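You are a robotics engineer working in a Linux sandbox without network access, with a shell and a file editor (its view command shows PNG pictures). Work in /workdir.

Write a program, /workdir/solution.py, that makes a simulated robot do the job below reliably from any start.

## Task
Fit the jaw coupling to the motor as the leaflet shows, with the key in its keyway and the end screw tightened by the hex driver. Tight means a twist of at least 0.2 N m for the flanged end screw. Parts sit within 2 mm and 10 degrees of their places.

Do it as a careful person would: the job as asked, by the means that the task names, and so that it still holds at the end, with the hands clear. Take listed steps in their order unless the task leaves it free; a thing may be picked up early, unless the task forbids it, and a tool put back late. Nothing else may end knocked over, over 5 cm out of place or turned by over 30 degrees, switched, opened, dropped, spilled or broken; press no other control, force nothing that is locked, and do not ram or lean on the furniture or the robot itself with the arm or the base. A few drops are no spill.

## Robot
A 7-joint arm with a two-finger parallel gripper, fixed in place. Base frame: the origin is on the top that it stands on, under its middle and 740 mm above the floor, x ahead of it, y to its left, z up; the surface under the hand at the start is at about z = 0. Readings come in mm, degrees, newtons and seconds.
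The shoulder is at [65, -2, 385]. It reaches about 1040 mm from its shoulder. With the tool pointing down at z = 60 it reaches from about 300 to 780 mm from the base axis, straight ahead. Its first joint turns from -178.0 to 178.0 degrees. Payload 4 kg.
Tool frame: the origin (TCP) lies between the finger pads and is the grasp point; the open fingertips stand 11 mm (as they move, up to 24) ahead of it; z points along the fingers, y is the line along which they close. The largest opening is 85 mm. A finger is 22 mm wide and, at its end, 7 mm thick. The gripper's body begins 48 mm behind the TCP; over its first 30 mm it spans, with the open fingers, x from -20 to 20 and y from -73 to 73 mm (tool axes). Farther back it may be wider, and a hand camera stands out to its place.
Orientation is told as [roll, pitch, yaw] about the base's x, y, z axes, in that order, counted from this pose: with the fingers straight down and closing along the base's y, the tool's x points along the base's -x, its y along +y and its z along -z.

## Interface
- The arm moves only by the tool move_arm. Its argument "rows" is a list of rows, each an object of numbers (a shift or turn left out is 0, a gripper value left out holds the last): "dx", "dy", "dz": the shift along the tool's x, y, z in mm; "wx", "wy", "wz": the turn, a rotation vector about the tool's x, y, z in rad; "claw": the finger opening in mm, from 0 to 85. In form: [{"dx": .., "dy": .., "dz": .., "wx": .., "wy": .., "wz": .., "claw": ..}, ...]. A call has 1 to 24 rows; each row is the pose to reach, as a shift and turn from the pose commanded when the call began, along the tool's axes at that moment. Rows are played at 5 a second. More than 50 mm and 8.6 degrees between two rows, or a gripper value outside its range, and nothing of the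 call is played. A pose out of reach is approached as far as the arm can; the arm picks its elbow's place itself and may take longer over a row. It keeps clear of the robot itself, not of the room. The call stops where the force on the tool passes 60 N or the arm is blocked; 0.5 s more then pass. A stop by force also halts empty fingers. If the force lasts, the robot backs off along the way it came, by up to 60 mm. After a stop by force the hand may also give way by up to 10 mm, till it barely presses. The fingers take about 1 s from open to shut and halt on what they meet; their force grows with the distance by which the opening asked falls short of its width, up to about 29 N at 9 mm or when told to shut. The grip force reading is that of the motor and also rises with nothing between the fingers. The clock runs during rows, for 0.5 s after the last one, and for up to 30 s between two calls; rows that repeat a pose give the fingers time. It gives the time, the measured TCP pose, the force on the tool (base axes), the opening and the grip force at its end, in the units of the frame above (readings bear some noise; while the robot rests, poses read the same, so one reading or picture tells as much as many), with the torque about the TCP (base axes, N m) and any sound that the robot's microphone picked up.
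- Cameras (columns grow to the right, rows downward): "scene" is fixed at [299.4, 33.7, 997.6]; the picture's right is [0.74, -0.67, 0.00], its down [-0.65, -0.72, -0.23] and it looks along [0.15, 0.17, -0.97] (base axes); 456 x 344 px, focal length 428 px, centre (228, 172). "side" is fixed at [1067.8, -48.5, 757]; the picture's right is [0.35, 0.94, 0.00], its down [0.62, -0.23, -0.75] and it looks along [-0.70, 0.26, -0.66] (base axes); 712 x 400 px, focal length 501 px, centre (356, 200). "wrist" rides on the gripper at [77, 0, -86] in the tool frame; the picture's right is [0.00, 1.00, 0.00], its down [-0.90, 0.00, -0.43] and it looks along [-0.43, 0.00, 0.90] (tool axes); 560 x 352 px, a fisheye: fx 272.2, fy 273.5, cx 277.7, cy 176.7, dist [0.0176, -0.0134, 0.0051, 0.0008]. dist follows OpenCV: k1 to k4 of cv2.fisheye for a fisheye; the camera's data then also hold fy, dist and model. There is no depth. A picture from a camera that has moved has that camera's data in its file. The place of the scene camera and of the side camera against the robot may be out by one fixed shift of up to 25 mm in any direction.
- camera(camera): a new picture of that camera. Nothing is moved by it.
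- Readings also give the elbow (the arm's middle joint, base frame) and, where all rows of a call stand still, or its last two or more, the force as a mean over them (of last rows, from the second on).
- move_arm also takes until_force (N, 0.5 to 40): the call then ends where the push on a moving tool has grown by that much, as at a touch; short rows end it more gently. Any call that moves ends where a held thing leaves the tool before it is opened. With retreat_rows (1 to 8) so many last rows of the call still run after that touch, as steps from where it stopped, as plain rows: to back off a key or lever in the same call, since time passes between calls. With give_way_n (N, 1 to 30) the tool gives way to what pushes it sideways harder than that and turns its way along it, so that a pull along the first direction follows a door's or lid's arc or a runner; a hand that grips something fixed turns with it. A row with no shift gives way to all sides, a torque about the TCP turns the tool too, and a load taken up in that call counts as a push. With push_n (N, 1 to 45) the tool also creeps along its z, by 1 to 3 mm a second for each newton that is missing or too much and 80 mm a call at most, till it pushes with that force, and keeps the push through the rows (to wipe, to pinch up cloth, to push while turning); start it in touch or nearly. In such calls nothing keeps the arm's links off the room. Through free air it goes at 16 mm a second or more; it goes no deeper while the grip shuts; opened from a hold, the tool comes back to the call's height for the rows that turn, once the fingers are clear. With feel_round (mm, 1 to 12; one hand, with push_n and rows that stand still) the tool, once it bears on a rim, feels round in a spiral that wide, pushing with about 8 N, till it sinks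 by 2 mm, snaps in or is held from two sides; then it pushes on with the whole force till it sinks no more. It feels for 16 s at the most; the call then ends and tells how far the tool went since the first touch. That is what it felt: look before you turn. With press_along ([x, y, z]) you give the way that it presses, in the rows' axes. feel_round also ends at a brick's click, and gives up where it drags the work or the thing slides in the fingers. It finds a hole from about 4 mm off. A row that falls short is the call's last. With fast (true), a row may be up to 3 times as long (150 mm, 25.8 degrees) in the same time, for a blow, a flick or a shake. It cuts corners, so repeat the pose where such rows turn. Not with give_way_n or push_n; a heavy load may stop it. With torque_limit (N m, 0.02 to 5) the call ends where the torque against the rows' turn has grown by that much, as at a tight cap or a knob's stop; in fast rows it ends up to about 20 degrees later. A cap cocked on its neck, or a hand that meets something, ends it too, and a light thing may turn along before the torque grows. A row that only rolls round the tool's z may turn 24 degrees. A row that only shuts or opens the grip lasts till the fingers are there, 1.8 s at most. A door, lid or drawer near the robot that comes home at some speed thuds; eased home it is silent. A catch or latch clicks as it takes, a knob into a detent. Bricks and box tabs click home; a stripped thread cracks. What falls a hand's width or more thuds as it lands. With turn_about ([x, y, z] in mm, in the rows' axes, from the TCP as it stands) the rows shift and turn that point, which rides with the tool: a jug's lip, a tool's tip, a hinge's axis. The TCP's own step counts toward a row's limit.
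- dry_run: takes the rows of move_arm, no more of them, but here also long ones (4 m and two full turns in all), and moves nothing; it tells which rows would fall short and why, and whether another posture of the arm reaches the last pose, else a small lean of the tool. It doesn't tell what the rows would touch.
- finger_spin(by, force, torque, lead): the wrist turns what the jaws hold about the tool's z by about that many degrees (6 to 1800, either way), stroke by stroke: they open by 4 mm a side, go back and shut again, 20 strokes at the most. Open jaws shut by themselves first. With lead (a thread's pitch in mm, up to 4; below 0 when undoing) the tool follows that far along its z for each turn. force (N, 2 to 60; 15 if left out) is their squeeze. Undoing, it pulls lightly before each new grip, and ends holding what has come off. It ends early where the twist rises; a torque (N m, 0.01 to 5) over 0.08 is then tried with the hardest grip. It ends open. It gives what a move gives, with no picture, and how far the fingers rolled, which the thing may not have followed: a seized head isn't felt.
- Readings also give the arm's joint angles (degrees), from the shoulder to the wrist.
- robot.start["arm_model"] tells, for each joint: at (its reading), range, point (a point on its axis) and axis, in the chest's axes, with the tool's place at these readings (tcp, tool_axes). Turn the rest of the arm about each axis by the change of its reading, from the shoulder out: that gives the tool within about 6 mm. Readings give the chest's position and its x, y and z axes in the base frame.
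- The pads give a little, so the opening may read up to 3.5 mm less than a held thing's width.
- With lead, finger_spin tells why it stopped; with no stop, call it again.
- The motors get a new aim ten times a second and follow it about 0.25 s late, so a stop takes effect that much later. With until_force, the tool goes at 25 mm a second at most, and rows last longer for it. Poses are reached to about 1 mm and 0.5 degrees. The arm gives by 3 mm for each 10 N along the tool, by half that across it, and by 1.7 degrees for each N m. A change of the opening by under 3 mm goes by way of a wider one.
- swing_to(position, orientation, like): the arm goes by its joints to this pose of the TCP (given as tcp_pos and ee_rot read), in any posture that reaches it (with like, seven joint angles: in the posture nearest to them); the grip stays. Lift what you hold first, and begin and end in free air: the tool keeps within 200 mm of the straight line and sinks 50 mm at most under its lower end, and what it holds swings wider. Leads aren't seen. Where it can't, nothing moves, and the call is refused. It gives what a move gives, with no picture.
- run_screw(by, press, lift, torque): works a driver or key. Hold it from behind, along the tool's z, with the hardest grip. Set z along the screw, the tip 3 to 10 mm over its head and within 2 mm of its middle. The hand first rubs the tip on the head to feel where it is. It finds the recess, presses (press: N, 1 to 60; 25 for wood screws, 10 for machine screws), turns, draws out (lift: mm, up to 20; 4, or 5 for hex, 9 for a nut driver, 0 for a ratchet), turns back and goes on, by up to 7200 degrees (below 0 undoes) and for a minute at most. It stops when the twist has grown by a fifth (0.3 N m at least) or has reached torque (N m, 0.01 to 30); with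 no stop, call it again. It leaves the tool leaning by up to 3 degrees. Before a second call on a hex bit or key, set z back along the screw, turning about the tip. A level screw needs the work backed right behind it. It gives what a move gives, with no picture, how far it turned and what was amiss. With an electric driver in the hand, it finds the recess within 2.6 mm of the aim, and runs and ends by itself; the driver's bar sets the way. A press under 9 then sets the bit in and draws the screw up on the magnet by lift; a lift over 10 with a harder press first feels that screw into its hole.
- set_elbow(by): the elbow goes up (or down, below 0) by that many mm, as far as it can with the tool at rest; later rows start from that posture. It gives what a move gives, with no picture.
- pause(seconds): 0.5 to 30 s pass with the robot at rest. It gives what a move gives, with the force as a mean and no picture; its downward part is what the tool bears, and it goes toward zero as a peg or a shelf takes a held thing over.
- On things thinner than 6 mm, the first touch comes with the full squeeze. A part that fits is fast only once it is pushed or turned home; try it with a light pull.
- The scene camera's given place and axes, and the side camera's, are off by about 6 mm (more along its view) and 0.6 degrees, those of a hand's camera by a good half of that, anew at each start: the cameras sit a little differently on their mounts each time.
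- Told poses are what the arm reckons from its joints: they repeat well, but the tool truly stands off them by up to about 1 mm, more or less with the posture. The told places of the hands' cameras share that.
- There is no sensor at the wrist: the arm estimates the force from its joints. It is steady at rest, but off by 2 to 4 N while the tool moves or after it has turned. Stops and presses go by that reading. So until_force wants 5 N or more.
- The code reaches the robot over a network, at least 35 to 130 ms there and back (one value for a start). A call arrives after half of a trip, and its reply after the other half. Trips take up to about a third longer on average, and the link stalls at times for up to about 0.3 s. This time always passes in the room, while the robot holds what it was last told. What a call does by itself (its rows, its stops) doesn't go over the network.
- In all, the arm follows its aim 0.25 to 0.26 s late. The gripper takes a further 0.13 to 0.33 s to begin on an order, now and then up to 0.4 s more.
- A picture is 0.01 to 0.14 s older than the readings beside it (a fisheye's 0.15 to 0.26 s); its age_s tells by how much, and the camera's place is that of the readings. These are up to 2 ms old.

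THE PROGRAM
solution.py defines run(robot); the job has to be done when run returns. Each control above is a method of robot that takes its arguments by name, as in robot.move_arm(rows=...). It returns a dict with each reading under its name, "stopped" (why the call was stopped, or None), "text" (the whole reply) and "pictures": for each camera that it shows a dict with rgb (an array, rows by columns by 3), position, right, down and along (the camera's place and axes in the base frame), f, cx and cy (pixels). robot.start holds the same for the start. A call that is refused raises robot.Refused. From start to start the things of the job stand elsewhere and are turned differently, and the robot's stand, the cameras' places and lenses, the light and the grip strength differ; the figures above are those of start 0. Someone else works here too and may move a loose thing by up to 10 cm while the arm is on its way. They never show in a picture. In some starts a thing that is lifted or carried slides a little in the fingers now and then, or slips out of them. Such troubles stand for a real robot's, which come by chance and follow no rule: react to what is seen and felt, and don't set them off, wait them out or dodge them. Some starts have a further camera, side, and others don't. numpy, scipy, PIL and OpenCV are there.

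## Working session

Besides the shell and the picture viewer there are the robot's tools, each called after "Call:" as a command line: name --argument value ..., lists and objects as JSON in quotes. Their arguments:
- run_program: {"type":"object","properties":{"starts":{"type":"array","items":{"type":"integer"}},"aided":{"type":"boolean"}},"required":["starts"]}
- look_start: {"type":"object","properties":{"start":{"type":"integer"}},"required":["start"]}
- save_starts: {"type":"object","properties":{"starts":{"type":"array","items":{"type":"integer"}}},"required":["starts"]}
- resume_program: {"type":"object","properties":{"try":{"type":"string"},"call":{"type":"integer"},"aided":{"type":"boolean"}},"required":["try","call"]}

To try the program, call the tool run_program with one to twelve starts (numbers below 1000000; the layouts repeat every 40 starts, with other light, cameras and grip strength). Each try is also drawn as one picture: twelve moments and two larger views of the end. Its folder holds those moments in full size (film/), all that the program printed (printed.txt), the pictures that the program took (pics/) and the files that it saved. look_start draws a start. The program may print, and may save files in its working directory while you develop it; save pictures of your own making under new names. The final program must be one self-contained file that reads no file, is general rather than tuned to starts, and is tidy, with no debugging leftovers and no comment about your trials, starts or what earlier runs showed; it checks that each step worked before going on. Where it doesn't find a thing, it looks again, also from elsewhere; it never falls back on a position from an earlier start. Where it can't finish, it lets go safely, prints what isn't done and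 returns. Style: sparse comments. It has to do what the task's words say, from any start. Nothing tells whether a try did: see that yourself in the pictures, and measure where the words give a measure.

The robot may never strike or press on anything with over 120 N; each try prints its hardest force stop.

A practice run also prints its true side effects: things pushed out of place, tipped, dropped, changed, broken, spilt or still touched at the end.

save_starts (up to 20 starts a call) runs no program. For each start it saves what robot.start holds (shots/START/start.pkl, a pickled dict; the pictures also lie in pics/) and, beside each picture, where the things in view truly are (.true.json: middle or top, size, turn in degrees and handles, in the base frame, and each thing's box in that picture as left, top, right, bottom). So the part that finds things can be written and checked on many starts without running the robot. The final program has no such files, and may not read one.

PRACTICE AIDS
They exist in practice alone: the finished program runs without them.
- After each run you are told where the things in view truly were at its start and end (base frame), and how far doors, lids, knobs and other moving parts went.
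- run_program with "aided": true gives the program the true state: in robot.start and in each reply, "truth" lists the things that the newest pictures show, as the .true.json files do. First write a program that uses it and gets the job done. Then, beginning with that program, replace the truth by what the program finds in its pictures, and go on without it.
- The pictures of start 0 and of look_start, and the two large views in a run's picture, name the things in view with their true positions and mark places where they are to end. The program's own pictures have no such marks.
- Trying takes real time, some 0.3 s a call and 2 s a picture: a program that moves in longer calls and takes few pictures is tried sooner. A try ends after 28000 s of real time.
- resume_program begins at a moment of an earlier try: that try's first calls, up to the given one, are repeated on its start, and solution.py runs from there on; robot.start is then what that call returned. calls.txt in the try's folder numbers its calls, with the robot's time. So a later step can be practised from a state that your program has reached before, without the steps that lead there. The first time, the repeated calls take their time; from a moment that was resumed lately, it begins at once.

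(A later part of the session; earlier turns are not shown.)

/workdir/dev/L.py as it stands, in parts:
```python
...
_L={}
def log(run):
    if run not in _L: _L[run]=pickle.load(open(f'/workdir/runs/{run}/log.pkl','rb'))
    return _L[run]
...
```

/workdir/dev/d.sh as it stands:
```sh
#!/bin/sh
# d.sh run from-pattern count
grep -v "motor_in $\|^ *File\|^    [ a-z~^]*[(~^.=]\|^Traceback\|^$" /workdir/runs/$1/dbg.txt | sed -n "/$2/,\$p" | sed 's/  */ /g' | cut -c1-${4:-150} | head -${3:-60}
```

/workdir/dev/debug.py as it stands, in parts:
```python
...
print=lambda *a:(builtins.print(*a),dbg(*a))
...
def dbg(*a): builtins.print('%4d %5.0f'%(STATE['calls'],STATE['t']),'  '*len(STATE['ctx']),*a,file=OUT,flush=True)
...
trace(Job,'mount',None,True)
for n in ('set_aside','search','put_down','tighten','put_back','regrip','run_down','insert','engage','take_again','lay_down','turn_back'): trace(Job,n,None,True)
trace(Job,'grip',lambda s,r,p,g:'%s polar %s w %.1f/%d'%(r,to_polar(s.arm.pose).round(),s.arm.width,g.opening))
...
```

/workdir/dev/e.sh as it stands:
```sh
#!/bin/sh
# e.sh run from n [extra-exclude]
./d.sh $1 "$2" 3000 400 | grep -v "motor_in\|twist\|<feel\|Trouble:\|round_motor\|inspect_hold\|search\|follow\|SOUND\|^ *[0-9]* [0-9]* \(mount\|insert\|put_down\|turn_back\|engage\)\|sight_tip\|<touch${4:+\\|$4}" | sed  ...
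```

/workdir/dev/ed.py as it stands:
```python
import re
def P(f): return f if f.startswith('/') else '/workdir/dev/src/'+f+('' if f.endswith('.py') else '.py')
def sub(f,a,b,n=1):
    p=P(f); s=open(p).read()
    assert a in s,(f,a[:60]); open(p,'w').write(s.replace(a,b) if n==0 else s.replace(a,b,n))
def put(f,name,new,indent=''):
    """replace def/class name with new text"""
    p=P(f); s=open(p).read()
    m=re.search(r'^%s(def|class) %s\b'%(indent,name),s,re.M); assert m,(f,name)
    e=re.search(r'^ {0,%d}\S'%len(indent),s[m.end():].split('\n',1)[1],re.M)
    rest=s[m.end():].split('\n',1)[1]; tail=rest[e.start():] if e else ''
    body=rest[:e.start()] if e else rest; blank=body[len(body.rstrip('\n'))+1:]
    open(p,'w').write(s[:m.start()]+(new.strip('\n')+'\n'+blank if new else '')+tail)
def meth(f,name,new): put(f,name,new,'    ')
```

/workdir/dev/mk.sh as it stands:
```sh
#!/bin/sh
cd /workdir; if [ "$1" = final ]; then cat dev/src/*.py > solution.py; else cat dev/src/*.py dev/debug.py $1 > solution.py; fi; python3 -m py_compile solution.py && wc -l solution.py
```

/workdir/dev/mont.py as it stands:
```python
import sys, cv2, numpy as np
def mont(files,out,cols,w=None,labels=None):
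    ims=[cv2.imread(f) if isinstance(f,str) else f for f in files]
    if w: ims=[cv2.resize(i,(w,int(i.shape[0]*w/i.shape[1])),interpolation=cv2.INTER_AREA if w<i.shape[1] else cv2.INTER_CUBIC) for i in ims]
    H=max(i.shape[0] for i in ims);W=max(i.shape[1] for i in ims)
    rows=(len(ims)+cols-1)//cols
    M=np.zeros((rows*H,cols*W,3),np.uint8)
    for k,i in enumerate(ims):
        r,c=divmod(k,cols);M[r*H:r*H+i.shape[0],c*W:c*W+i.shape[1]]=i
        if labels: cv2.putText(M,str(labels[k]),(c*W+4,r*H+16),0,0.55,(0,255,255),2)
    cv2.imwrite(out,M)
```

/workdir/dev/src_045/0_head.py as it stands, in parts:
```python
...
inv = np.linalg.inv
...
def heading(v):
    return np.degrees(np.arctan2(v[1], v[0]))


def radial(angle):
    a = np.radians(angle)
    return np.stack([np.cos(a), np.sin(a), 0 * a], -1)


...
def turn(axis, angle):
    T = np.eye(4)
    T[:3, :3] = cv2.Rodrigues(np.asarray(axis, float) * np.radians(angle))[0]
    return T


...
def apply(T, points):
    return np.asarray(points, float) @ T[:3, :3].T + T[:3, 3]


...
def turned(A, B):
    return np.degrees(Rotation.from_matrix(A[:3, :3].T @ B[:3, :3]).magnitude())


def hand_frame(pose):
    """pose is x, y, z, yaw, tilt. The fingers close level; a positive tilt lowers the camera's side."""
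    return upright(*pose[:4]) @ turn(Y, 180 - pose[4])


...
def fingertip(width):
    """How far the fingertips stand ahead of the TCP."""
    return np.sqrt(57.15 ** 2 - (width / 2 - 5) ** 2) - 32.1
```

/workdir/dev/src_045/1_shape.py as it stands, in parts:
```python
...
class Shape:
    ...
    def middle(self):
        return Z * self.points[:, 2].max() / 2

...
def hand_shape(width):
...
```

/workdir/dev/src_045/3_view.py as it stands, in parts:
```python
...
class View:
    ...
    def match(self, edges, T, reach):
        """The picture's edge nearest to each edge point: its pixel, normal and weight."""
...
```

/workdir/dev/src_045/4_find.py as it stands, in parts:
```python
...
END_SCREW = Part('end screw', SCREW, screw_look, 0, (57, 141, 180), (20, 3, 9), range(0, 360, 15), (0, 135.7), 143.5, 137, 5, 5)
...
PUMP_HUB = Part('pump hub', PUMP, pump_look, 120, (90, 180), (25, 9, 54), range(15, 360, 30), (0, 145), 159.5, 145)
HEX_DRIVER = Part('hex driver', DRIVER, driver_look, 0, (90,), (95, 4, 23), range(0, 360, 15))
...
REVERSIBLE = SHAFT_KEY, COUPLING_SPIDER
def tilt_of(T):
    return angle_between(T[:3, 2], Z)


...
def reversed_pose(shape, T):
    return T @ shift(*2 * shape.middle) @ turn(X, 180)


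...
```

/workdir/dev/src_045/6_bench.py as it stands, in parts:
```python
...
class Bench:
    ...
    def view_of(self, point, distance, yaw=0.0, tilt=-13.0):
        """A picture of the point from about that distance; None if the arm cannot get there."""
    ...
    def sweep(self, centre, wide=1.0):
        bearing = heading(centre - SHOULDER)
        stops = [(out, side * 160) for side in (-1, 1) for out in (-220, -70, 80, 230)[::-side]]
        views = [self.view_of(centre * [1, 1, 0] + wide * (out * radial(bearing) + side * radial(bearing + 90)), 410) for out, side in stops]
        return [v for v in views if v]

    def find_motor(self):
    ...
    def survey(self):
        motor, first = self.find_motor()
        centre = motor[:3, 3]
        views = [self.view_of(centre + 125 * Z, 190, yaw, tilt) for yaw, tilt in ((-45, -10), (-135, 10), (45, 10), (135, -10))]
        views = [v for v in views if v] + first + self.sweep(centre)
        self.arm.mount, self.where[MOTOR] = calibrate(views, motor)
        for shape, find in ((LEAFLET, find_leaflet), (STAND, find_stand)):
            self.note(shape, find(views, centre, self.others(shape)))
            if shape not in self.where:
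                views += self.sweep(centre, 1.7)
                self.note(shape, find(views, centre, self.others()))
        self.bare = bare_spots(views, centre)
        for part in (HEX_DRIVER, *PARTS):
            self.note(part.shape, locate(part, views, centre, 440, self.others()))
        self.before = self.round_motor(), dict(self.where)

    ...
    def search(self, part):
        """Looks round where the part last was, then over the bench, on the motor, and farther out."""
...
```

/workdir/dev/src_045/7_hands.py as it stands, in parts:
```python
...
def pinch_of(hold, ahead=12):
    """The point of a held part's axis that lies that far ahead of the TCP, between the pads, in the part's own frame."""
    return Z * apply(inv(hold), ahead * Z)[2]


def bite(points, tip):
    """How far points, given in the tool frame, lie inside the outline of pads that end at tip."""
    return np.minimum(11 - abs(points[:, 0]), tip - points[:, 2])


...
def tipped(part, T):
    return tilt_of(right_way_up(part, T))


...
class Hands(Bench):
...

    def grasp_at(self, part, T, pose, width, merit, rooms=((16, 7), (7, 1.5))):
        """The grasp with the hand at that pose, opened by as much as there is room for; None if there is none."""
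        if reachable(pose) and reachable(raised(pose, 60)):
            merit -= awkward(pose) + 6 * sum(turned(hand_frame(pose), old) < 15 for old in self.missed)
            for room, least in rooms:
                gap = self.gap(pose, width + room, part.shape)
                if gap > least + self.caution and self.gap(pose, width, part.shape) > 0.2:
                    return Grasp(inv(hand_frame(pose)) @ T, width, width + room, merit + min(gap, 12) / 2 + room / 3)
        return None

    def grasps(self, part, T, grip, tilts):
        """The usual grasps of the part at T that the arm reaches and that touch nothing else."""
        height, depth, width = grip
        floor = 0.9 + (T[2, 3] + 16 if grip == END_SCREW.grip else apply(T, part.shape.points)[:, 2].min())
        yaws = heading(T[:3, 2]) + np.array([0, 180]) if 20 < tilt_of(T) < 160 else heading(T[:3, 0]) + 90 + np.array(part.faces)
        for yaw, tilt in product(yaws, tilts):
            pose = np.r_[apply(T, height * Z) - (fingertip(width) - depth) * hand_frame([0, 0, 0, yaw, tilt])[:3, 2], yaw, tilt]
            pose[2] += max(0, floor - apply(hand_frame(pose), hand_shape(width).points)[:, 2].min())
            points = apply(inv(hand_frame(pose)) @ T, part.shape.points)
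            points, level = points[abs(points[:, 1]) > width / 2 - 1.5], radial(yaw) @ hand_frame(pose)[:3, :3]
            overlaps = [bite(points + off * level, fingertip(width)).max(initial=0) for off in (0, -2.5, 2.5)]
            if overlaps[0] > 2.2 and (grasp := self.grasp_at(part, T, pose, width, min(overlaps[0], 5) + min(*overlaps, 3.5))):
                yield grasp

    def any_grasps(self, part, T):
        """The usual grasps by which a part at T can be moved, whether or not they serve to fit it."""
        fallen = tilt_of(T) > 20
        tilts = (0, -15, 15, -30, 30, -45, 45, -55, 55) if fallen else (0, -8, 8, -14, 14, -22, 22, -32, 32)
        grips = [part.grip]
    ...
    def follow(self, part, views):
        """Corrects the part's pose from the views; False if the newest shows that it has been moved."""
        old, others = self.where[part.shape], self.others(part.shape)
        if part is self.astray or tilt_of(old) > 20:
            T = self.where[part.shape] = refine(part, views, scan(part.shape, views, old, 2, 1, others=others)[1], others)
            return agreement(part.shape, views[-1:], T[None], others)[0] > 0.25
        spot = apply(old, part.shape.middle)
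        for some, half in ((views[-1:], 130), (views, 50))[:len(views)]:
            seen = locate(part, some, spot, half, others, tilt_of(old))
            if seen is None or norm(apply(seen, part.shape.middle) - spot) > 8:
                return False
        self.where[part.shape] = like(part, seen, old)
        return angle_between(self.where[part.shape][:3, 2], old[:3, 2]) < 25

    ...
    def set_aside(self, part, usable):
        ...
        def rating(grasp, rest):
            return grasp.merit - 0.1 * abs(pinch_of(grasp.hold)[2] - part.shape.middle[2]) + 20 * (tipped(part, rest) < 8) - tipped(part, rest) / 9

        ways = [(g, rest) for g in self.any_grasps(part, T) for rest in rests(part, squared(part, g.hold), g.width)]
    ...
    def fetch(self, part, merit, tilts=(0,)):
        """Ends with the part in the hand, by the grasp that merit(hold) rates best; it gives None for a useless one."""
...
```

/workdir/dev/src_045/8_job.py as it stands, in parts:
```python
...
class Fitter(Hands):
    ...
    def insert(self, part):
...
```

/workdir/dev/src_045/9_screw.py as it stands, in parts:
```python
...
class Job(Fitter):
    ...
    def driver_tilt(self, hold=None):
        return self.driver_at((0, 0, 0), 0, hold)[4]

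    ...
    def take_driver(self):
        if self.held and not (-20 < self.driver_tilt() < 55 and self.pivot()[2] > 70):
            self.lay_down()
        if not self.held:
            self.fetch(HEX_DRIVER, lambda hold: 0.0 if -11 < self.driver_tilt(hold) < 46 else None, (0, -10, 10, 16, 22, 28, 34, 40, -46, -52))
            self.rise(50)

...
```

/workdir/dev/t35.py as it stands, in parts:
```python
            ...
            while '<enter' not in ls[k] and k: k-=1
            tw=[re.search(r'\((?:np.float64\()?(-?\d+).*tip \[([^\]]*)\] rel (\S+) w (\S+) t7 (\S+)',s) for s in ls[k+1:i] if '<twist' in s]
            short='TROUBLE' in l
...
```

```bash
cd /workdir/dev; cat > t36.py <<'EOF'
import re,glob,numpy as np
n=0
for f in sorted(glob.glob('/workdir/runs/0[34][0-9]_*/dbg.txt')):
    ls=open(f).read().split('\n'); cur=None
    for i,l in enumerate(ls):
        m=re.match(r'\s*\d+\s+\d+\s+mount (.*)',l)
        if m: cur=m.group(1).strip()
        if 'tighten' in l: cur='driver'
        if cur in('end screw','key') and '<grip' in l and '<feel' in ls[i-1] and 'tilt 0/' in ls[i-2]:
            n+=1
            if 'False polar' in l or 'feel True' in ls[i-1]:
                nx=next((x for x in ls[i:i+8] if '<examine' in x),'')
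                print(f.split('/')[3][1:],cur,re.sub(r' +',' ',ls[i-2][ls[i-2].find('err'):][:22]+ls[i-1][ls[i-1].find('<feel')+5:][:34]+l[l.find('<grip')+5:]),nx[nx.find('tilt'):])
print(n)
EOF
python3 t36.py | cut -c1-170; ./e.sh 045_start123 "mount end screw" 30 "" 140
```

```text
31_start14 end screw err[1.1 0.6 0.3] yaw0 False left [ 0.45 0.2 -0.36] fo False polar [255. 17. 99. -62. 8.] w 40.0/40 tilt 57/56
32_start22 end screw err[-3.1 -0.4 0.2] ya False left [-0.43 0.3 0.25] fo False polar [508. -9. 102. 54. -0.] w 16.0/16 tilt 180/180
32_start25 end screw err[-1.5 -0.4 3.1] ya False left [ 0.01 -0.24 -0.62] fo False polar [495. 39. 102. 4. 0.] w 24.8/25 tilt 57/56
36_start14 end screw err[1. 0.2 0.4] yaw0 False left [-0.38 0.2 -0.08] fo False polar [255. 17. 97. -62. 14.] w 40.8/40 tilt 180/180
36_start17 end screw err[-2.3 0.1 0.2] ya False left [ 0.48 0.19 -0.46] fo False polar [274. 88. 100. 2. 14.] w 40.3/40 tilt 57/56
39_start15 key err[-0.9 0.3 9. ] ya False left [0.47 0.56 0.38] foot False polar [467. 27. 102. -6. -0.] w 22.0/22 tilt 90/90
39_start21 end screw err[-1.2 0.3 0.3] ya False left [ 0.73 -0.9 -0.5 ] fo False polar [341. 24. 103. 7. -0.] w 24.8/25 tilt 180/180
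39_start21 end screw err[-1.1 -0.3 0.3] ya False left [ 0.45 0.28 -0.15] fo False polar [518. 37. 104. -6. -0.] w 24.8/25 tilt 180/180
39_start5 end screw err[ 0. -0.1 0.4] ya False left [ 0.39 0.19 -0.11] fo False polar [425. -14. 102. -1. 0.] w 24.6/25 tilt 57/56
40_start30 end screw err[ 0.2 -0.8 0.2] ya False left [ 0.11 0.48 -1.08] fo False polar [652. -2. 102. 2. 0.] w 24.9/25 tilt 180/180
45_start123 end screw err[ 0.3 -0.6 0.4] ya False left [ 0.57 0.32 -0.26] fo False polar [392. -1. 105. -45. 14.] w 24.8/25 tilt 57/56
45_start123 end screw err[ 1. -0.8 0.4] ya False left [ 0.09 -0.32 -0.08] fo False polar [638. 35. 102. 2. -0.] w 24.8/25 tilt 57/56
45_start164 end screw err[ 0.6 -0.3 0.4] ya False left [-0.32 -0.77 0.14] fo False polar [650. 54. 103. 6. 0.] w 24.8/25 tilt 180/180
45_start41 end screw err[ 0.3 -0.2 0.3] ya False left [-0.36 0.2 -0.53] fo False polar [294. 10. 103. -10. -0.] w 24.8/25 tilt 141/141
184
182 set_aside end screw 
203 <grip False polar[392. -1. 105. -45. 14.]w 24.8/25
215 <examine #43 True err[-0.6 -1.4 0.5]yaw0 tilt 57/56
215 set_aside end screw 
216 <odd_grasp(0.35,([387., -4., 30., -76., 15.]), 18, 2)
231 <grip True polar[388. -3. 30. -75. 15.]w 18.0/25
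233 lay_down
244 set_aside end screw 
260 <grip True polar[355. -24. 32. -48. -0.]w 23.1/40
261 TROUBLE in feel the end screw slipped out of the fingers
262 STOP move_arm stopped in row 1: the held thing left the tool;[385.8, -144.0, 58.8][0.6, -0.3, 0.4]0.0
276 <examine #53 True err[-0. -1.6 0.6]yaw0 tilt 57/56
276 set_aside end screw 
292 <grip True polar[355. -24. 33. -47. -0.]w 23.1/40
304 unwind -25.81
320 <grip True polar[353. -23. 42. -7. -0.]w 8.8/25
324 STOP move_arm stopped in row 15: the held thing left the tool;[534.4, 162.5, 219.1][0.9, -0.3, -0.5]0.0
325 TROUBLE in insert the end screw slipped out of the fingers
338 <examine #64 False -
382 <examine #75 False -
399 <examine_motor #79 True err[-0.9 -1.2 0.1]yaw0 tilt 58/55 true[(([18., 36., 123.]), 55)]
416 <offset_of(-1.68,0.00,0.34)[([549.0, 132.0, 123.0], -32.0, 55)]
416 <is_home False
416 set_aside end screw 
417 <odd_grasp(0.35,([504., 15., 146., 65., 0.]), 23, 3)
432 <grip True polar[504. 15. 146. 67. 0.]w 22.8/30
434 lay_down
445 set_aside end screw 
464 <grip True polar[650. 30. 33. -15. -0.]w 23.1/40
487 <grip False polar[638. 35. 102. 2. -0.]w 24.8/25
```

```bash
cd /workdir/dev; cat > /tmp/e6.py <<'EOF'
import sys; sys.path.insert(0,'/workdir/dev')
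from ed import *
sub('7_hands','def grasp_at(self, part, T, pose, width, merit, rooms=((16, 7), (7, 1.5))):','def grasp_at(self, part, T, pose, width, merit, rooms):')
meth('7_hands','grasps','''
    def grasps(self, part, T, grip, tilts):
        """The usual grasps of the part at T that the arm reaches and that touch nothing else."""
        height, depth, width = grip
        over_flange = grip == END_SCREW.grip
        floor = T[2, 3] + 18 if over_flange else apply(T, part.shape.points)[:, 2].min() + 0.9
        rooms = (23 if over_flange else 16, 7), (7, 1.5)
        yaws = heading(T[:3, 2]) + np.array([0, 180]) if 20 < tilt_of(T) < 160 else heading(T[:3, 0]) + 90 + np.array(part.faces)
        for yaw, tilt in product(yaws, tilts):
            pose = np.r_[apply(T, height * Z) - (fingertip(width) - depth) * hand_frame([0, 0, 0, yaw, tilt])[:3, 2], yaw, tilt]
            pose[2] += max(0, floor - apply(hand_frame(pose), hand_shape(width).points)[:, 2].min())
            points = apply(inv(hand_frame(pose)) @ T, part.shape.points)
            points, level = points[abs(points[:, 1]) > width / 2 - 1.5], radial(yaw) @ hand_frame(pose)[:3, :3]
            overlaps = [bite(points + off * level, fingertip(width)).max(initial=0) for off in (0, -2.5, 2.5)]
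            firmness = min(overlaps[0], 5) + min(*overlaps, 3.5)
            if overlaps[0] > 2.2 and (grasp := self.grasp_at(part, T, pose, width, firmness, rooms)):
                yield grasp
''')
put('4_find','like','''
def like(part, T, old, period):
    """Of the poses that look the same as T, a whole number of periods apart, the one nearest to old."""
    same = [T @ turn(Z, a) for a in np.arange(0, 360, period or 2)]
    if part in REVERSIBLE:
        same += [reversed_pose(part.shape, S) for S in same]
    return min(same, key=lambda S: turned(S, old))
''')
sub('7_hands','''        self.where[part.shape] = like(part, seen, old)
''','''        jaws_hidden = part is PUMP_HUB and self.arm.pose[4] < -5
        self.where[part.shape] = like(part, seen, old, 0 if jaws_hidden else part.period)
''')
sub('7_hands','''            return grasp.merit - 0.1 * abs(pinch_of(grasp.hold)[2] - part.shape.middle[2]) + 20 * (tipped(part, rest) < 8) - tipped(part, rest) / 9
''','''            tilt = tipped(part, rest)
            return grasp.merit - 0.1 * abs(pinch_of(grasp.hold)[2] - part.shape.middle[2]) + 20 * (tilt < 8) - tilt / 9
''')
sub('9_screw','''            self.fetch(HEX_DRIVER, lambda hold: 0.0 if -11 < self.driver_tilt(hold) < 46 else None, (0, -10, 10, 16, 22, 28, 34, 40, -46, -52))
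''','''            tilts = 0, -10, 10, 16, 22, 28, 34, 40, -46, -52
            self.fetch(HEX_DRIVER, lambda hold: 0.0 if -11 < self.driver_tilt(hold) < 46 else None, tilts)
''')
sub('6_bench','''        views = [self.view_of(centre + 125 * Z, 190, yaw, tilt) for yaw, tilt in ((-45, -10), (-135, 10), (45, 10), (135, -10))]''','''        views = [self.view_of(centre + 125 * Z, 190, yaw, tilt) for yaw, tilt in ((-45, -10), (-135, 10), (45, 10), (135, -10))]''')
sub('6_bench','''        views = [self.view_of(centre * [1, 1, 0] + wide * (out * radial(bearing) + side * radial(bearing + 90)), 410) for out, side in stops]
        return [v for v in views if v]
''','''        points = [centre * [1, 1, 0] + wide * (out * radial(bearing) + side * radial(bearing + 90)) for out, side in stops]
        return [v for point in points if (v := self.view_of(point, 410))]
''')
EOF
python3 /tmp/e6.py; grep -n "like(" src/*.py; ./mk.sh; rm -rf src_046; cp -r src src_046
```

```text
src/3_view.py:69:        clear = np.zeros_like(self.light)
src/4_find.py:213:def like(part, T, old, period):
src/7_hands.py:151:        self.where[part.shape] = like(part, seen, old, 0 if jaws_hidden else part.period)
2021 solution.py
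```

Call:
run_program --starts '[522,541,565,614,657,698,739,782,823,864,905,948]' --aided true

```text
start 522: the program ran to its end; ended at 1197 s after 901 calls; force stops 0; side effects: none; picture: runs/046_start522/film.png
truly, at the start (base frame, mm): motor hub middle [510.0, -391.0, 20.0], turned 130.0 degrees; shaft key middle [399.0, -193.0, 12.0], turned -113.0 degrees; coupling spider middle [574.0, -76.0, 8.0], turned -115.0 degrees; pump hub middle [768.0, -339.0, 20.0], turned 172.0 degrees; flanged end screw middle [328.0, -303.0, 11.0], turned 122.0 degrees
truly, at the end (base frame, mm): motor hub middle [500.0, -260.0, 139.0], turned -180.0 degrees; shaft key middle [500.0, -251.0, 131.0], turned -90.0 degrees; coupling spider middle [500.0, -260.0, 152.0], turned -120.0 degrees; pump hub middle [500.0, -260.0, 165.0], turned -60.0 degrees; flanged end screw middle [500.0, -260.0, 141.0], turned 62.0 degrees; hex driver middle [187.0, -198.0, 71.0], turned -60.0 degrees; leaflet middle [604.0, -576.0, 133.0], turned -177.0 degrees; parts block middle [241.0, -206.0, 17.0], turned 172.0 degrees
Trouble: the hex driver slipped out of the fingers.
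The coupling is fitted and the end screw is tight.

start 541: the program ran to its end; ended at 1081 s after 823 calls; force stops 0; side effects: none; picture: runs/046_start541/film.png
truly, at the start (base frame, mm): motor hub middle [685.0, 332.0, 20.0], turned -123.0 degrees; shaft key middle [413.0, 210.0, 12.0], turned -73.0 degrees; coupling spider middle [756.0, 254.0, 8.0], turned -110.0 degrees; pump hub middle [658.0, 99.0, 20.0], turned -11.0 degrees; flanged end screw middle [371.0, 137.0, 11.0], turned 35.0 degrees; hex driver middle [433.0, 1.0, 71.0], turned -107.0 degrees; leaflet middle [754.0, -92.0, 133.0], turned -147.0 degrees; lid middle [530.0, -431.0, 153.0], turned -120.0 degrees; parts block middle [450.0, 54.0, 17.0], turned -107.0 degrees; penetrating oil can middle [530.0, -431.0, 81.0], turned -120.0 degrees
truly, at the end (base frame, mm): motor hub middle [573.0, 205.0, 139.0], turned -135.0 degrees; shaft key middle [566.0, 212.0, 131.0], turned -135.0 degrees; coupling spider middle [573.0, 205.0, 152.0], turned -136.0 degrees; pump hub middle [574.0, 205.0, 165.0], turned -16.0 degrees; flanged end screw middle [573.0, 205.0, 141.0], turned 24.0 degrees; hex driver middle [433.0, 2.0, 71.0], turned -31.0 degrees; parts block middle [450.0, 54.0, 17.0], turned -107.0 degrees; leaflet middle [754.0, -92.0, 133.0], turned -147.0 degrees
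The coupling is fitted and the end screw is tight.

start 565: the program ran to its end; ended at 1170 s after 922 calls; force stops 0; side effects: none; picture: runs/046_start565/film.png
truly, at the start (base frame, mm): motor hub middle [351.0, 155.0, 20.0], turned 168.0 degrees; shaft key middle [604.0, -54.0, 12.0], turned 110.0 degrees; coupling spider middle [731.0, 97.0, 8.0], turned -142.0 degrees; pump hub middle [654.0, 249.0, 20.0], turned 78.0 degrees; flanged end screw middle [473.0, -100.0, 11.0], turned -153.0 degrees; leaflet middle [641.0, -198.0, 133.0], turned -133.0 degrees; hex driver middle [185.0, -29.0, 71.0], turned -173.0 degrees; parts block middle [240.0, -22.0, 17.0], turned -173.0 degrees
truly, at the end (base frame, mm): motor hub middle [466.0, 99.0, 139.0], turned -136.0 degrees; shaft key middle [460.0, 105.0, 131.0], turned -43.0 degrees; coupling spider middle [467.0, 99.0, 152.0], turned -136.0 degrees; pump hub middle [467.0, 100.0, 165.0], turned 105.0 degrees; flanged end screw middle [467.0, 99.0, 141.0], turned -178.0 degrees; hex driver middle [184.0, -30.0, 71.0], turned -120.0 degrees; leaflet middle [641.0, -198.0, 133.0], turned -133.0 degrees; parts block middle [240.0, -24.0, 17.0], turned -172.0 degrees
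Trouble: the key slipped out of the fingers.
Trouble: the key slipped out of the fingers.
Trouble: the hex driver slipped out of the fingers.
The coupling is fitted and the end screw is tight.

start 614: the program ran to its end; ended at 897 s after 653 calls; force stops 0; side effects: none; picture: runs/046_start614/film.png
truly, at the start (base frame, mm): motor hub middle [559.0, 79.0, 20.0], turned -16.0 degrees; coupling spider middle [693.0, 271.0, 8.0], turned 79.0 degrees; pump hub middle [637.0, 396.0, 20.0], turned -43.0 degrees; flanged end screw middle [301.0, 77.0, 11.0], turned -157.0 degrees; hex driver middle [293.0, 149.0, 71.0], turned -131.0 degrees; leaflet middle [759.0, -40.0, 133.0], turned -140.0 degrees; lid middle [460.0, -431.0, 153.0], turned -120.0 degrees
truly, at the end (base frame, mm): motor hub middle [502.0, 205.0, 139.0], turned -135.0 degrees; coupling spider middle [503.0, 205.0, 152.0], turned 45.0 degrees; pump hub middle [503.0, 206.0, 165.0], turned -14.0 degrees; flanged end screw middle [502.0, 205.0, 141.0], turned -34.0 degrees; hex driver middle [295.0, 149.0, 71.0], turned -89.0 degrees; parts block middle [330.0, 191.0, 17.0], turned -131.0 degrees; leaflet middle [759.0, -40.0, 133.0], turned -140.0 degrees
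The coupling is fitted and the end screw is tight.

start 657: the program ran to its end; ended at 960 s after 664 calls; force stops 0; side effects: none; picture: runs/046_start657/film.png
truly, at the start (base frame, mm): motor hub middle [13.0, 331.0, 20.0], turned -96.0 degrees; shaft key middle [319.0, 299.0, 12.0], turned -40.0 degrees; coupling spider middle [172.0, 523.0, 8.0], turned 97.0 degrees; pump hub middle [342.0, 376.0, 20.0], turned 161.0 degrees; flanged end screw middle [72.0, 265.0, 11.0], turned 85.0 degrees; hex driver middle [217.0, 93.0, 71.0], turned -103.0 degrees
truly, at the end (base frame, mm): motor hub middle [210.0, 400.0, 139.0], turned -90.0 degrees; shaft key middle [201.0, 400.0, 131.0], turned -3.0 degrees; coupling spider middle [210.0, 401.0, 152.0], turned 90.0 degrees; pump hub middle [210.0, 401.0, 165.0], turned -90.0 degrees; flanged end screw middle [210.0, 400.0, 141.0], turned 105.0 degrees; hex driver middle [218.0, 94.0, 71.0], turned -3.0 degrees; leaflet middle [549.0, 316.0, 133.0], turned -95.0 degrees; parts block middle [230.0, 147.0, 17.0], turned -103.0 degrees
The coupling is fitted and the end screw is tight.

start 698: the program ran to its end; ended at 1568 s after 1215 calls; force stops 0; side effects: none; picture: runs/046_start698/film.png
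truly, at the start (base frame, mm): motor hub middle [367.0, 240.0, 20.0], turned -62.0 degrees; coupling spider middle [413.0, 13.0, 8.0], turned 127.0 degrees; pump hub middle [501.0, 399.0, 20.0], turned -87.0 degrees; flanged end screw middle [687.0, 417.0, 11.0], turned -117.0 degrees; leaflet middle [234.0, 418.0, 133.0], turned 42.0 degrees
truly, at the end (base frame, mm): motor hub middle [524.0, 254.0, 139.0], turned 45.0 degrees; coupling spider middle [523.0, 255.0, 152.0], turned 165.0 degrees; pump hub middle [523.0, 256.0, 165.0], turned -75.0 degrees; flanged end screw middle [523.0, 255.0, 141.0], turned 57.0 degrees; hex driver middle [715.0, 479.0, 71.0], turned 96.0 degrees; parts block middle [675.0, 442.0, 17.0], turned 42.0 degrees; leaflet middle [234.0, 418.0, 133.0], turned 42.0 degrees
Trouble: the key slipped out of the fingers.
Trouble: the key slipped out of the fingers.
Trouble: the key slipped out of the fingers.
Trouble: the key slipped out of the fingers.
Trouble: the end screw slipped out of the fingers.
Trouble: the end screw slipped out of the fingers.
Trouble: the end screw slipped out of the fingers.
Trouble: the pump hub slipped out of the fingers.
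The coupling is fitted and the end screw is tight.

start 739: the program ran to its end; ended at 999 s after 722 calls; force stops 0; side effects: none; picture: runs/046_start739/film.png
truly, at the start (base frame, mm): motor hub middle [414.0, 41.0, 20.0], turned -70.0 degrees; shaft key middle [684.0, 84.0, 12.0], turned 134.0 degrees; coupling spider middle [422.0, 136.0, 8.0], turned 173.0 degrees; pump hub middle [346.0, 173.0, 20.0], turned 173.0 degrees; flanged end screw middle [794.0, 160.0, 11.0], turned -48.0 degrees; leaflet middle [673.0, 353.0, 133.0], turned 19.0 degrees
truly, at the end (base frame, mm): motor hub middle [550.0, 110.0, 139.0], turned 0.0 degrees; shaft key middle [550.0, 101.0, 131.0], turned 88.0 degrees; coupling spider middle [550.0, 110.0, 152.0], turned 61.0 degrees; pump hub middle [551.0, 110.0, 165.0], turned 121.0 degrees; flanged end screw middle [550.0, 110.0, 141.0], turned 60.0 degrees; leaflet middle [673.0, 353.0, 133.0], turned 19.0 degrees; hex driver middle [860.0, 38.0, 71.0], turned 55.0 degrees; parts block middle [808.0, 50.0, 17.0], turned -14.0 degrees
The coupling is fitted and the end screw is tight.

start 782: the program ran to its end; ended at 861 s after 640 calls; force stops 0; side effects: none; picture: runs/046_start782/film.png
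truly, at the start (base frame, mm): motor hub middle [610.0, -338.0, 20.0], turned 95.0 degrees; coupling spider middle [594.0, -56.0, 8.0], turned 78.0 degrees; pump hub middle [843.0, -180.0, 20.0], turned 78.0 degrees; flanged end screw middle [293.0, -301.0, 11.0], turned -168.0 degrees; hex driver middle [303.0, -234.0, 71.0], turned -156.0 degrees; lid middle [70.0, -630.0, 153.0], turned -165.0 degrees; penetrating oil can middle [70.0, -630.0, 81.0], turned -165.0 degrees; parts block middle [353.0, -212.0, 17.0], turned -156.0 degrees; leaflet middle [537.0, -526.0, 133.0], turned -174.0 degrees
truly, at the end (base frame, mm): motor hub middle [550.0, -210.0, 139.0], turned -179.0 degrees; coupling spider middle [550.0, -211.0, 152.0], turned 60.0 degrees; pump hub middle [550.0, -211.0, 165.0], turned 59.0 degrees; flanged end screw middle [550.0, -210.0, 141.0], turned -132.0 degrees; hex driver middle [303.0, -234.0, 71.0], turned -53.0 degrees; parts block middle [353.0, -212.0, 17.0], turned -155.0 degrees; leaflet middle [537.0, -526.0, 133.0], turned -174.0 degrees
The coupling is fitted and the end screw is tight.

start 823: the program ran to its end; ended at 1019 s after 735 calls; force stops 0; side effects: none; picture: runs/046_start823/film.png
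truly, at the start (base frame, mm): motor hub middle [838.0, 147.0, 20.0], turned -115.0 degrees; shaft key middle [349.0, 179.0, 12.0], turned 150.0 degrees; coupling spider middle [643.0, 102.0, 8.0], turned -158.0 degrees; pump hub middle [477.0, -12.0, 20.0], turned -109.0 degrees; flanged end screw middle [301.0, 338.0, 11.0], turned -119.0 degrees; hex driver middle [271.0, 61.0, 71.0], turned -165.0 degrees; parts block middle [324.0, 76.0, 17.0], turned -165.0 degrees
truly, at the end (base frame, mm): motor hub middle [500.0, 140.0, 139.0], turned -180.0 degrees; shaft key middle [500.0, 149.0, 131.0], turned 90.0 degrees; coupling spider middle [500.0, 140.0, 152.0], turned -120.0 degrees; pump hub middle [501.0, 141.0, 165.0], turned -61.0 degrees; flanged end screw middle [500.0, 140.0, 141.0], turned 161.0 degrees; hex driver middle [271.0, 62.0, 71.0], turned 60.0 degrees; parts block middle [324.0, 76.0, 17.0], turned -164.0 degrees; leaflet middle [561.0, -208.0, 133.0], turned 179.0 degrees
Trouble: the spider slipped out of the fingers.
Trouble: the pump hub slipped out of the fingers.
The coupling is fitted and the end screw is tight.

start 864: the program ran to its end; ended at 897 s after 633 calls; force stops 0; side effects: none; picture: runs/046_start864/film.png
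truly, at the start (base frame, mm): motor hub middle [434.0, 277.0, 20.0], turned 153.0 degrees; shaft key middle [317.0, 166.0, 12.0], turned 1.0 degrees; coupling spider middle [662.0, 231.0, 8.0], turned -55.0 degrees; pump hub middle [615.0, 37.0, 20.0], turned -180.0 degrees; flanged end screw middle [504.0, -101.0, 11.0], turned -3.0 degrees; hex driver middle [277.0, -64.0, 71.0], turned -101.0 degrees; leaflet middle [616.0, -223.0, 133.0], turned -126.0 degrees; parts block middle [288.0, -10.0, 17.0], turned -101.0 degrees
truly, at the end (base frame, mm): motor hub middle [467.0, 99.0, 139.0], turned -135.0 degrees; coupling spider middle [467.0, 99.0, 152.0], turned -75.0 degrees; pump hub middle [468.0, 99.0, 165.0], turned -135.0 degrees; flanged end screw middle [467.0, 99.0, 141.0], turned -18.0 degrees; hex driver middle [278.0, -66.0, 71.0], turned -25.0 degrees; parts block middle [288.0, -10.0, 17.0], turned -101.0 degrees; leaflet middle [616.0, -223.0, 133.0], turned -126.0 degrees
The coupling is fitted and the end screw is tight.

start 905: the program ran to its end; ended at 1057 s after 752 calls; force stops 0; side effects: none; picture: runs/046_start905/film.png
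truly, at the start (base frame, mm): motor hub middle [661.0, 347.0, 20.0], turned 171.0 degrees; coupling spider middle [502.0, 18.0, 8.0], turned -132.0 degrees; pump hub middle [730.0, 243.0, 20.0], turned 46.0 degrees; flanged end screw middle [434.0, -33.0, 11.0], turned -156.0 degrees; hex driver middle [355.0, 73.0, 71.0], turned -125.0 degrees; parts block middle [386.0, 118.0, 17.0], turned -125.0 degrees; leaflet middle [842.0, 22.0, 133.0], turned -143.0 degrees
truly, at the end (base frame, mm): motor hub middle [573.0, 205.0, 139.0], turned -135.0 degrees; coupling spider middle [573.0, 205.0, 152.0], turned -135.0 degrees; pump hub middle [574.0, 205.0, 165.0], turned -15.0 degrees; flanged end screw middle [573.0, 205.0, 141.0], turned -135.0 degrees; hex driver middle [356.0, 72.0, 71.0], turned 87.0 degrees; parts block middle [387.0, 117.0, 17.0], turned -125.0 degrees; leaflet middle [842.0, 22.0, 133.0], turned -143.0 degrees
Trouble: the pump hub slipped out of the fingers.
The coupling is fitted and the end screw is tight.

start 948: the program ran to its end; ended at 1030 s after 766 calls; force stops 0; side effects: none; picture: runs/046_start948/film.png
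truly, at the start (base frame, mm): motor hub middle [346.0, 269.0, 20.0], turned -63.0 degrees; coupling spider middle [658.0, 162.0, 8.0], turned -39.0 degrees; pump hub middle [723.0, 416.0, 20.0], turned 134.0 degrees; flanged end screw middle [370.0, 36.0, 11.0], turned -16.0 degrees; hex driver middle [357.0, -19.0, 71.0], turned -134.0 degrees; parts block middle [395.0, 21.0, 17.0], turned -134.0 degrees; leaflet middle [787.0, 9.0, 133.0], turned -151.0 degrees
truly, at the end (base frame, mm): motor hub middle [537.0, 240.0, 139.0], turned -136.0 degrees; coupling spider middle [538.0, 240.0, 152.0], turned -15.0 degrees; pump hub middle [538.0, 240.0, 165.0], turned 106.0 degrees; flanged end screw middle [537.0, 240.0, 141.0], turned 154.0 degrees; hex driver middle [358.0, -19.0, 71.0], turned -115.0 degrees; leaflet middle [787.0, 9.0, 133.0], turned -151.0 degrees; parts block middle [395.0, 21.0, 17.0], turned -134.0 degrees
Trouble: the end screw slipped out of the fingers.
Trouble: the end screw slipped out of the fingers.
The coupling is fitted and the end screw is tight.
```

```bash
cd /workdir/dev; cat > chk.py <<'EOF'
from L import *
import L as LL,re
for f in sorted(glob.glob('/workdir/runs/%s_*/log.pkl'%sys.argv[1])):
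    r=f.split('/')[3]; Lg=log(r); M=Lg[-1]['where']['MOTOR']
    t=[(e['call'],e['truth']['shaft key']) for e in Lg if 'shaft key' in e['truth']][-1]
    d=open(f.replace('log.pkl','dbg.txt')).read(); ls=d.split('\n')
    knocks=sum('<grip False' in l and '<feel' in ls[i-1] for i,l in enumerate(ls))
    J=np.array([e['joints'] for e in Lg])
    print(r[9:],'key',apply(inv(M),t[1]['centre']).round(),t[1]['tilt'],'missed grips',knocks,'slips',d.count('Trouble: the')and len(re.findall('Trouble: .*slipped',d)),'unwind',d.count('unwind')-1,'DRY',d.count('DRY'),'crash',d.count('CRASH'),'j1 %.0f..%.0f'%(J[:,0].min(),J[:,0].max()))
    LL._L.clear()
EOF
python3 chk.py 045; python3 chk.py 046; for s in 698 948 565; do echo $s; ./e.sh 046_start$s "mount key" 200 "offset_of\|is_home\|enter\|regrip" 120 | grep "grip\|STOP\|TROUBLE\|examine" | sed 's/move_arm stopped in//; s/the held thing left the tool;//' | head -32; done
```

```text
123 key [ -0.  -9. 131.] 0 missed grips 2 slips 3 unwind 1 DRY 0 crash 0 j1 -61..67
164 key [  0. -10. 131.] 0 missed grips 1 slips 0 unwind 0 DRY 0 crash 0 j1 3..86
207 key [ -0.  -9. 131.] 0 missed grips 1 slips 0 unwind 0 DRY 0 crash 0 j1 -14..45
249 key [ -1. -10. 131.] 0 missed grips 0 slips 1 unwind 0 DRY 0 crash 0 j1 -80..-3
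290 key [  1.  -9. 131.] 0 missed grips 0 slips 0 unwind 0 DRY 0 crash 0 j1 -41..38
331 key [  0. -10. 131.] 0 missed grips 0 slips 0 unwind 0 DRY 0 crash 0 j1 -23..50
372 key [  0.  -8. 131.] 0 missed grips 1 slips 0 unwind 0 DRY 0 crash 0 j1 -18..45
41 key [ -0.  -9. 131.] 0 missed grips 1 slips 0 unwind 1 DRY 0 crash 0 j1 -107..44
416 key [  0. -10. 131.] 0 missed grips 0 slips 0 unwind 0 DRY 0 crash 0 j1 -17..39
460 key [ -0. -10. 131.] 0 missed grips 0 slips 0 unwind 0 DRY 1 crash 0 j1 -22..78
48 key [ -0.  -9. 131.] 0 missed grips 0 slips 0 unwind 0 DRY 0 crash 0 j1 -108..15
82 key [ -1.  -9. 131.] 0 missed grips 0 slips 0 unwind 0 DRY 0 crash 0 j1 -73..2
522 key [ -0. -10. 131.] 0 missed grips 0 slips 1 unwind 0 DRY 0 crash 0 j1 -78..4
541 key [  0. -10. 131.] 0 missed grips 0 slips 0 unwind 0 DRY 0 crash 0 j1 -17..39
565 key [  0.  -9. 131.] 0 missed grips 0 slips 3 unwind 0 DRY 0 crash 0 j1 -89..40
614 key [ -1.  -9. 131.] 0 missed grips 0 slips 0 unwind 1 DRY 0 crash 0 j1 -32..44
657 key [  1.  -8. 131.] 0 missed grips 1 slips 0 unwind 0 DRY 0 crash 0 j1 -22..87
698 key [ -1.  -9. 131.] 0 missed grips 2 slips 8 unwind 0 DRY 0 crash 0 j1 -19..60
739 key [  0.  -9. 131.] 0 missed grips 0 slips 0 unwind 0 DRY 0 crash 0 j1 -40..34
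782 key [  0.  -9. 131.] 0 missed grips 0 slips 0 unwind 0 DRY 0 crash 0 j1 -65..-3
823 key [ -0.  -9. 131.] 0 missed grips 0 slips 2 unwind 0 DRY 0 crash 0 j1 -44..37
864 key [  0.  -9. 131.] 0 missed grips 0 slips 0 unwind 0 DRY 0 crash 0 j1 -52..37
905 key [  1. -10. 131.] 0 missed grips 0 slips 1 unwind 0 DRY 0 crash 0 j1 -21..42
948 key [  0. -10. 131.] 0 missed grips 1 slips 2 unwind 0 DRY 0 crash 0 j1 -29..115
698
144 <grip True polar[705. 28. 38. -18. -8.]w 6.0/22
146 TROUBLE in set_aside the key slipped out of the fingers
147 STOP  row 1: [682.8, 336.2, 105.0][-0.6, -1.4, 0.0]0.0
161 <examine #33 True err[-0.1 0.5 0.2]yaw1 tilt 90/90
178 <grip True polar[690. 29. 26. -7. -0.]w 6.0/22
180 TROUBLE in set_aside the key slipped out of the fingers
181 STOP  row 1: [666.8, 330.3, 92.0][1.0, -0.1, -0.8]0.0
194 <examine #39 True err[-0.3 1.2 0.3]yaw1 tilt 90/90
206 <grip False polar[691. 28. 86. -5. -0.]w 22.4/22
218 <examine #45 True err[0.3 -0.3 -0.]yaw-0 tilt 90/90
235 <grip True polar[640. 28. 26. -5. 0.]w 6.0/22
261 <grip True polar[626. 15. 24. 13. -55.]w 6.0/22
264 STOP  row 11: [661.2, 148.7, 62.8][0.1, 0.9, 0.3]0.0
265 TROUBLE in put_down the key slipped out of the fingers
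278 <examine #55 True err[-0.8 0.8 0.1]yaw0 tilt 90/90
295 <grip True polar[647. 15. 24. 4. -55.]w 6.0/22
322 <grip True polar[489. 4. 42. -12. -0.]w 6.0/22
326 TROUBLE in insert the key slipped out of the fingers
327 STOP  row 1: [531.6, 248.6, 219.0][1.2, 0.5, 1.7]0.0
341 <examine #66 True -
357 <grip True polar[509. 14. 26. 123. -45.]w 6.0/22
387 <grip True polar[455. 8. 42. 21. 0.]w 6.0/22
440 <grip False polar[748. 34. 106. -4. -14.]w 16.0/16
452 <examine #86 True err[-1.2 0.8 0.9]yaw0 tilt 57/56
469 <grip True polar[750. 34. 36. -64. -45.]w 16.0/25
474 STOP  row 19: [674.2, 162.6, 162.8][0.7, 2.3, -1.0]0.0
475 TROUBLE in put_down the end screw slipped out of the fingers
488 <examine #92 True err[0. -0.1 0.7]yaw0 tilt 141/141
505 <grip True polar[558. 8. 28. 65. 30.]w 23.6/40
533 <grip True polar[557. 6. 33. -11. -0.]w 23.2/40
561 STOP  row 1: [599.8, 56.5, 42.9][-0.6, -0.9, -1.1]0.0
563 <grip False polar[543. 6. 104. -6. 0.]w 32.0/32
948
145 <grip True polar[442. 19. 42. -151. 0.]w 6.1/22
199 <grip True polar[309. 7. 46. -52. -14.]w 7.6/32
200 STOP  row 5: [366.8, 39.1, 52.1][-3.1, 0.9, 0.9]0.0
200 TROUBLE in feel the end screw slipped out of the fingers
213 <examine #43 True err[0.7 1.5 0.4]yaw0 tilt 57/56
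234 <grip False polar[289. 11. 84. -53. -55.]w 39.5/40
246 <examine #49 True err[0.4 1.2 0.3]yaw0 tilt 57/56
262 <grip True polar[305. 8. 31. 124. -0.]w 23.2/31
290 <grip True polar[324. 22. 44. -6. 0.]w 10.1/32
307 TROUBLE in feel the end screw slipped out of the fingers
308 STOP  row 1: [539.0, 238.5, 196.6][0.6, 0.6, 1.3]0.0
322 <examine #62 False -
370 <examine_motor #74 True err[1.3 -1. -2.9]yaw0 tilt 11/0 true[(([1., -1., 147.]), 0)]
405 <grip True polar[297. -4. 120. 4. -0.]w 23.2/39
650 <grip True polar[620. 15. 28. -25. -0.]w 53.2/69
699 <grip True polar[780. 32. 36. -6. -22.]w 53.6/70
727 <grip True polar[637. 42. 37. -29. 0.]w 53.2/70
565
150 <grip True polar[547. -6. 42. 119. -0.]w 6.0/22
154 STOP  row 14: [459.9, 105.3, 218.0][-0.5, -0.8, -0.1]0.0
155 TROUBLE in insert the key slipped out of the fingers
168 <examine #34 False -
212 <examine #45 True err[0.2 -0.1 0.]yaw-2 tilt 90/90
227 <grip True polar[522. -11. 27. -86. -45.]w 6.0/13
230 STOP  row 3: [574.1, -94.9, 81.6][-1.1, 0.3, -1.7]0.0
231 TROUBLE in put_down the key slipped out of the fingers
244 <examine #51 True err[1.1 0. 0.2]yaw0 tilt 90/90
261 <grip True polar[516. -8. 26. -83. -45.]w 6.0/22
293 <grip True polar[348. -18. 41. 16. 0.]w 6.0/22
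343 <grip True polar[425. -14. 43. -2. -0.]w 8.7/32
393 <grip True polar[138. -13. 117. -2. 28.]w 23.7/39
684 STOP  row 24: [192.5, -13.6, 123.0][0.9, 0.2, 0.9]0.0
684 TROUBLE in feel the hex driver slipped out of the fingers
697 <examine #94 True err[0.4 0.4 0.1]yaw0 tilt 90/90
713 <grip True polar[195. 7. 32. 2. 15.]w 5.3/12
745 <grip True polar[301. -13. 33. 13. -0.]w 23.2/39
773 <grip True polar[370. -17. 26. 48. -46.]w 23.2/39
833 <grip True polar[678. 8. 28. 0. -0.]w 53.1/69
886 <grip True polar[643. 23. 36. -20. 0.]w 53.1/70
```

```bash
cd /workdir/dev; cat > t37.py <<'EOF'
from L import *
import L as LL,re
for f in sorted(glob.glob('/workdir/runs/04[056]_*/log.pkl')):
    r=f.split('/')[3]; Lg=log(r); d=open(f.replace('log.pkl','dbg.txt')).read().split('\n')
    pb=next((int(l.split()[0]) for l in d if l.endswith('put_back')),None)
    if pb is None: continue
    ys=[]
    for e in Lg:
        t=e['truth'].get('flanged end screw')
        if t and e['call']>pb and (not ys or ys[-1]!=t['yaw']): ys.append(t['yaw'])
    tw=[l for l in d if '<twist' in l]; last=[l for l in tw if int(l.split()[0])<=pb][-8:]
    t7=[float(re.search(r't7 (\S+)',l).group(1)) for l in last]
    print(r[1:3]+r[9:],ys,'re-entered' if any(int(l.split()[0])>pb and '<enter' in l for l in d if l.strip() and l.split()[0].isdigit()) else '','drop %.2f'%(t7[-1]-min(t7[-3:-1])),end='; ')
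    LL._L.clear()
EOF
python3 t37.py
```

```text
4015 [169.0] re-entered drop 0.31; 4030 [-115.0] re-entered drop 0.51; 4033 [126.0] re-entered drop 0.67; 4039 [141.0]  drop 0.39; 45123 [-19.0]  drop 0.39; 45164 [21.0] re-entered drop 0.59; 45207 [13.0]  drop 0.78; 45249 [-140.0]  drop 0.70; 45290 [-102.0] re-entered drop 0.42; 45331 [39.0] re-entered drop 0.47; 45372 [140.0]  drop 0.60; 4541 [24.0] re-entered drop 0.52; 45416 [-121.0]  drop 0.34; 45460 [92.0] re-entered drop 0.40; 4548 [-153.0]  drop 0.43; 4582 [80.0] re-entered drop 0.31; 46522 [63.0, 62.0] re-entered drop 0.37; 46541 [24.0]  drop 0.69; 46565 [-178.0] re-entered drop 0.37; 46614 [-34.0]  drop 0.37; 46657 [105.0] re-entered drop 0.39; 46698 [57.0] re-entered drop 0.27; 46739 [60.0] re-entered drop 0.58; 46782 [-132.0]  drop 0.56; 46823 [157.0, 161.0] re-entered drop 0.58; 46864 [-18.0] re-entered drop 0.50; 46905 [-135.0]  drop 0.60; 46948 [154.0]  drop 0.59; 
```

```bash
cd /workdir/dev; grep -n "put_back" ../runs/046_start823/dbg.txt | head -2; n=$(grep -n "put_back" ../runs/046_start823/dbg.txt | head -1 | cut -d: -f1); sed -n "$((n-9)),$((n+26))p" ../runs/046_start823/dbg.txt | grep -v "motor_in\|sight_tip" | sed 's/  */ /g; s/np.float64//g' | cut -c1-125
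```

```text
235: 497   724  put_back
 489 713 <twist (-40,) tip [500.57 142.53 148.97] rel 70 w 24.0 t7 -1.00 F [-0.7 2.3 3.8]
 490 715 <twist (-40,) tip [501.6 141.35 148.77] rel 29 w 23.6 t7 -1.05 F [-2.3 2.5 6.1]
 491 717 <twist (-40,) tip [502.39 140.28 148.26] rel -10 w 23.6 t7 -1.46 F [-0.6 0.6 6.1]
 492 719 <twist (-40,) tip [502.19 139.46 147.97] rel -50 w 24.0 t7 -1.25 F [-2.9 -1.6 7. ]
 493 720 <twist (-10,) tip [500.99 139.63 147.86] rel -60 w 23.6 t7 -1.13 F [-4. 1.6 4.7]
 494 721 <twist (-10,) tip [501.22 139.15 147.77] rel -70 w 23.2 t7 -1.21 F [-4.1 -0.2 5.4]
 495 722 <twist (-10,) tip [500.8 138.34 147.47] rel -80 w 24.0 t7 -1.18 F [-3.8 -0.5 4.5]
 496 723 <twist (14, 3) tip [501.07 138.91 147.57] rel -67 w 24.0 t7 -0.63 F [-3. 0.2 2.6]
 497 724 <feel False left [-0.3 0.2 -0.7] foot 155.6 F [ 0.1 0.4 -1.5]
 497 724 put_back
 497 724 engage 127.71
 503 735 <feel True left [-0.11 -0.15 13.55] foot 114.6 F [ 0.3 -0.1 -1.4]
 505 738 <feel True left [ 0.19 -0.35 13.55] foot 114.6 F [-0.9 -0.8 1.5]
 506 739 <touch 114.6 for 116.1
 515 748 <feel True left [-0.04 0.04 17.33] foot 153.5 F [-1. 0.6 -0.6]
 517 751 <feel True left [ 0.16 -0.06 17.53] foot 153.7 F [ 0.3 -0.9 -0.3]
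 518 752 <touch 153.7 for 151.2
 523 758 <feel True left [-0.27 0.67 4.99] foot 152.2 F [ 0.2 1.2 -1. ]
 524 759 <twist (-22, 5) tip [499.15 141.09 152.19] rel -92 w 23.2 t7 -0.01 F [-0.3 1.7 2.8]
 525 760 <twist (-22, 5) tip [499.42 140.66 149.89] rel -114 w 23.2 t7 -0.04 F [0.5 3.6 1.3]
 526 761 <twist (10, 4) tip [499.49 140.23 149.89] rel -104 w 23.2 t7 0.32 F [-0.9 3.4 4.3]
 526 761 <enter True head [499.59 140.38 153.7 ] tip [499.49 140.23 149.89]
 526 761 regrip 12
 532 768 <regrip tilt 11.3 hold [ 16.75 0.95 116.44] err[1.2 0.6 0.9] yaw0 tilt 0/1
 533 769 <feel True left [-0.3 0.1 -8.6] foot 150.0 F [ 0.3 -0.4 -0.1]
 534 770 <twist (7, 1) tip [499.04 140.3 150.21] rel -97 w 23.2 t7 0.33 F [0.2 1.1 2.6]
 535 772 <feel True left [ 0.1 0. -8.43] foot 150.2 F [-1.5 -0.4 -2.2]
 536 773 <twist (-14, 1) tip [499.26 140.56 150.05] rel -110 w 23.6 t7 0.16 F [-2.4 0.4 1.1]
 537 774 <feel False left [-0.2 0.1 -1.09] foot 157.5 F [ 1.1 0. -1.9]
 548 790 <feel True left [ 0.28 -0.45 25.04] foot 22.0 F [0. 0.5 1.3]
 550 794 <feel True left [ 0.48 -0.35 24.84] foot 21.8 F [-1.1 -1.4 1.1]
 551 794 <touch 21.8 for 12.0
```

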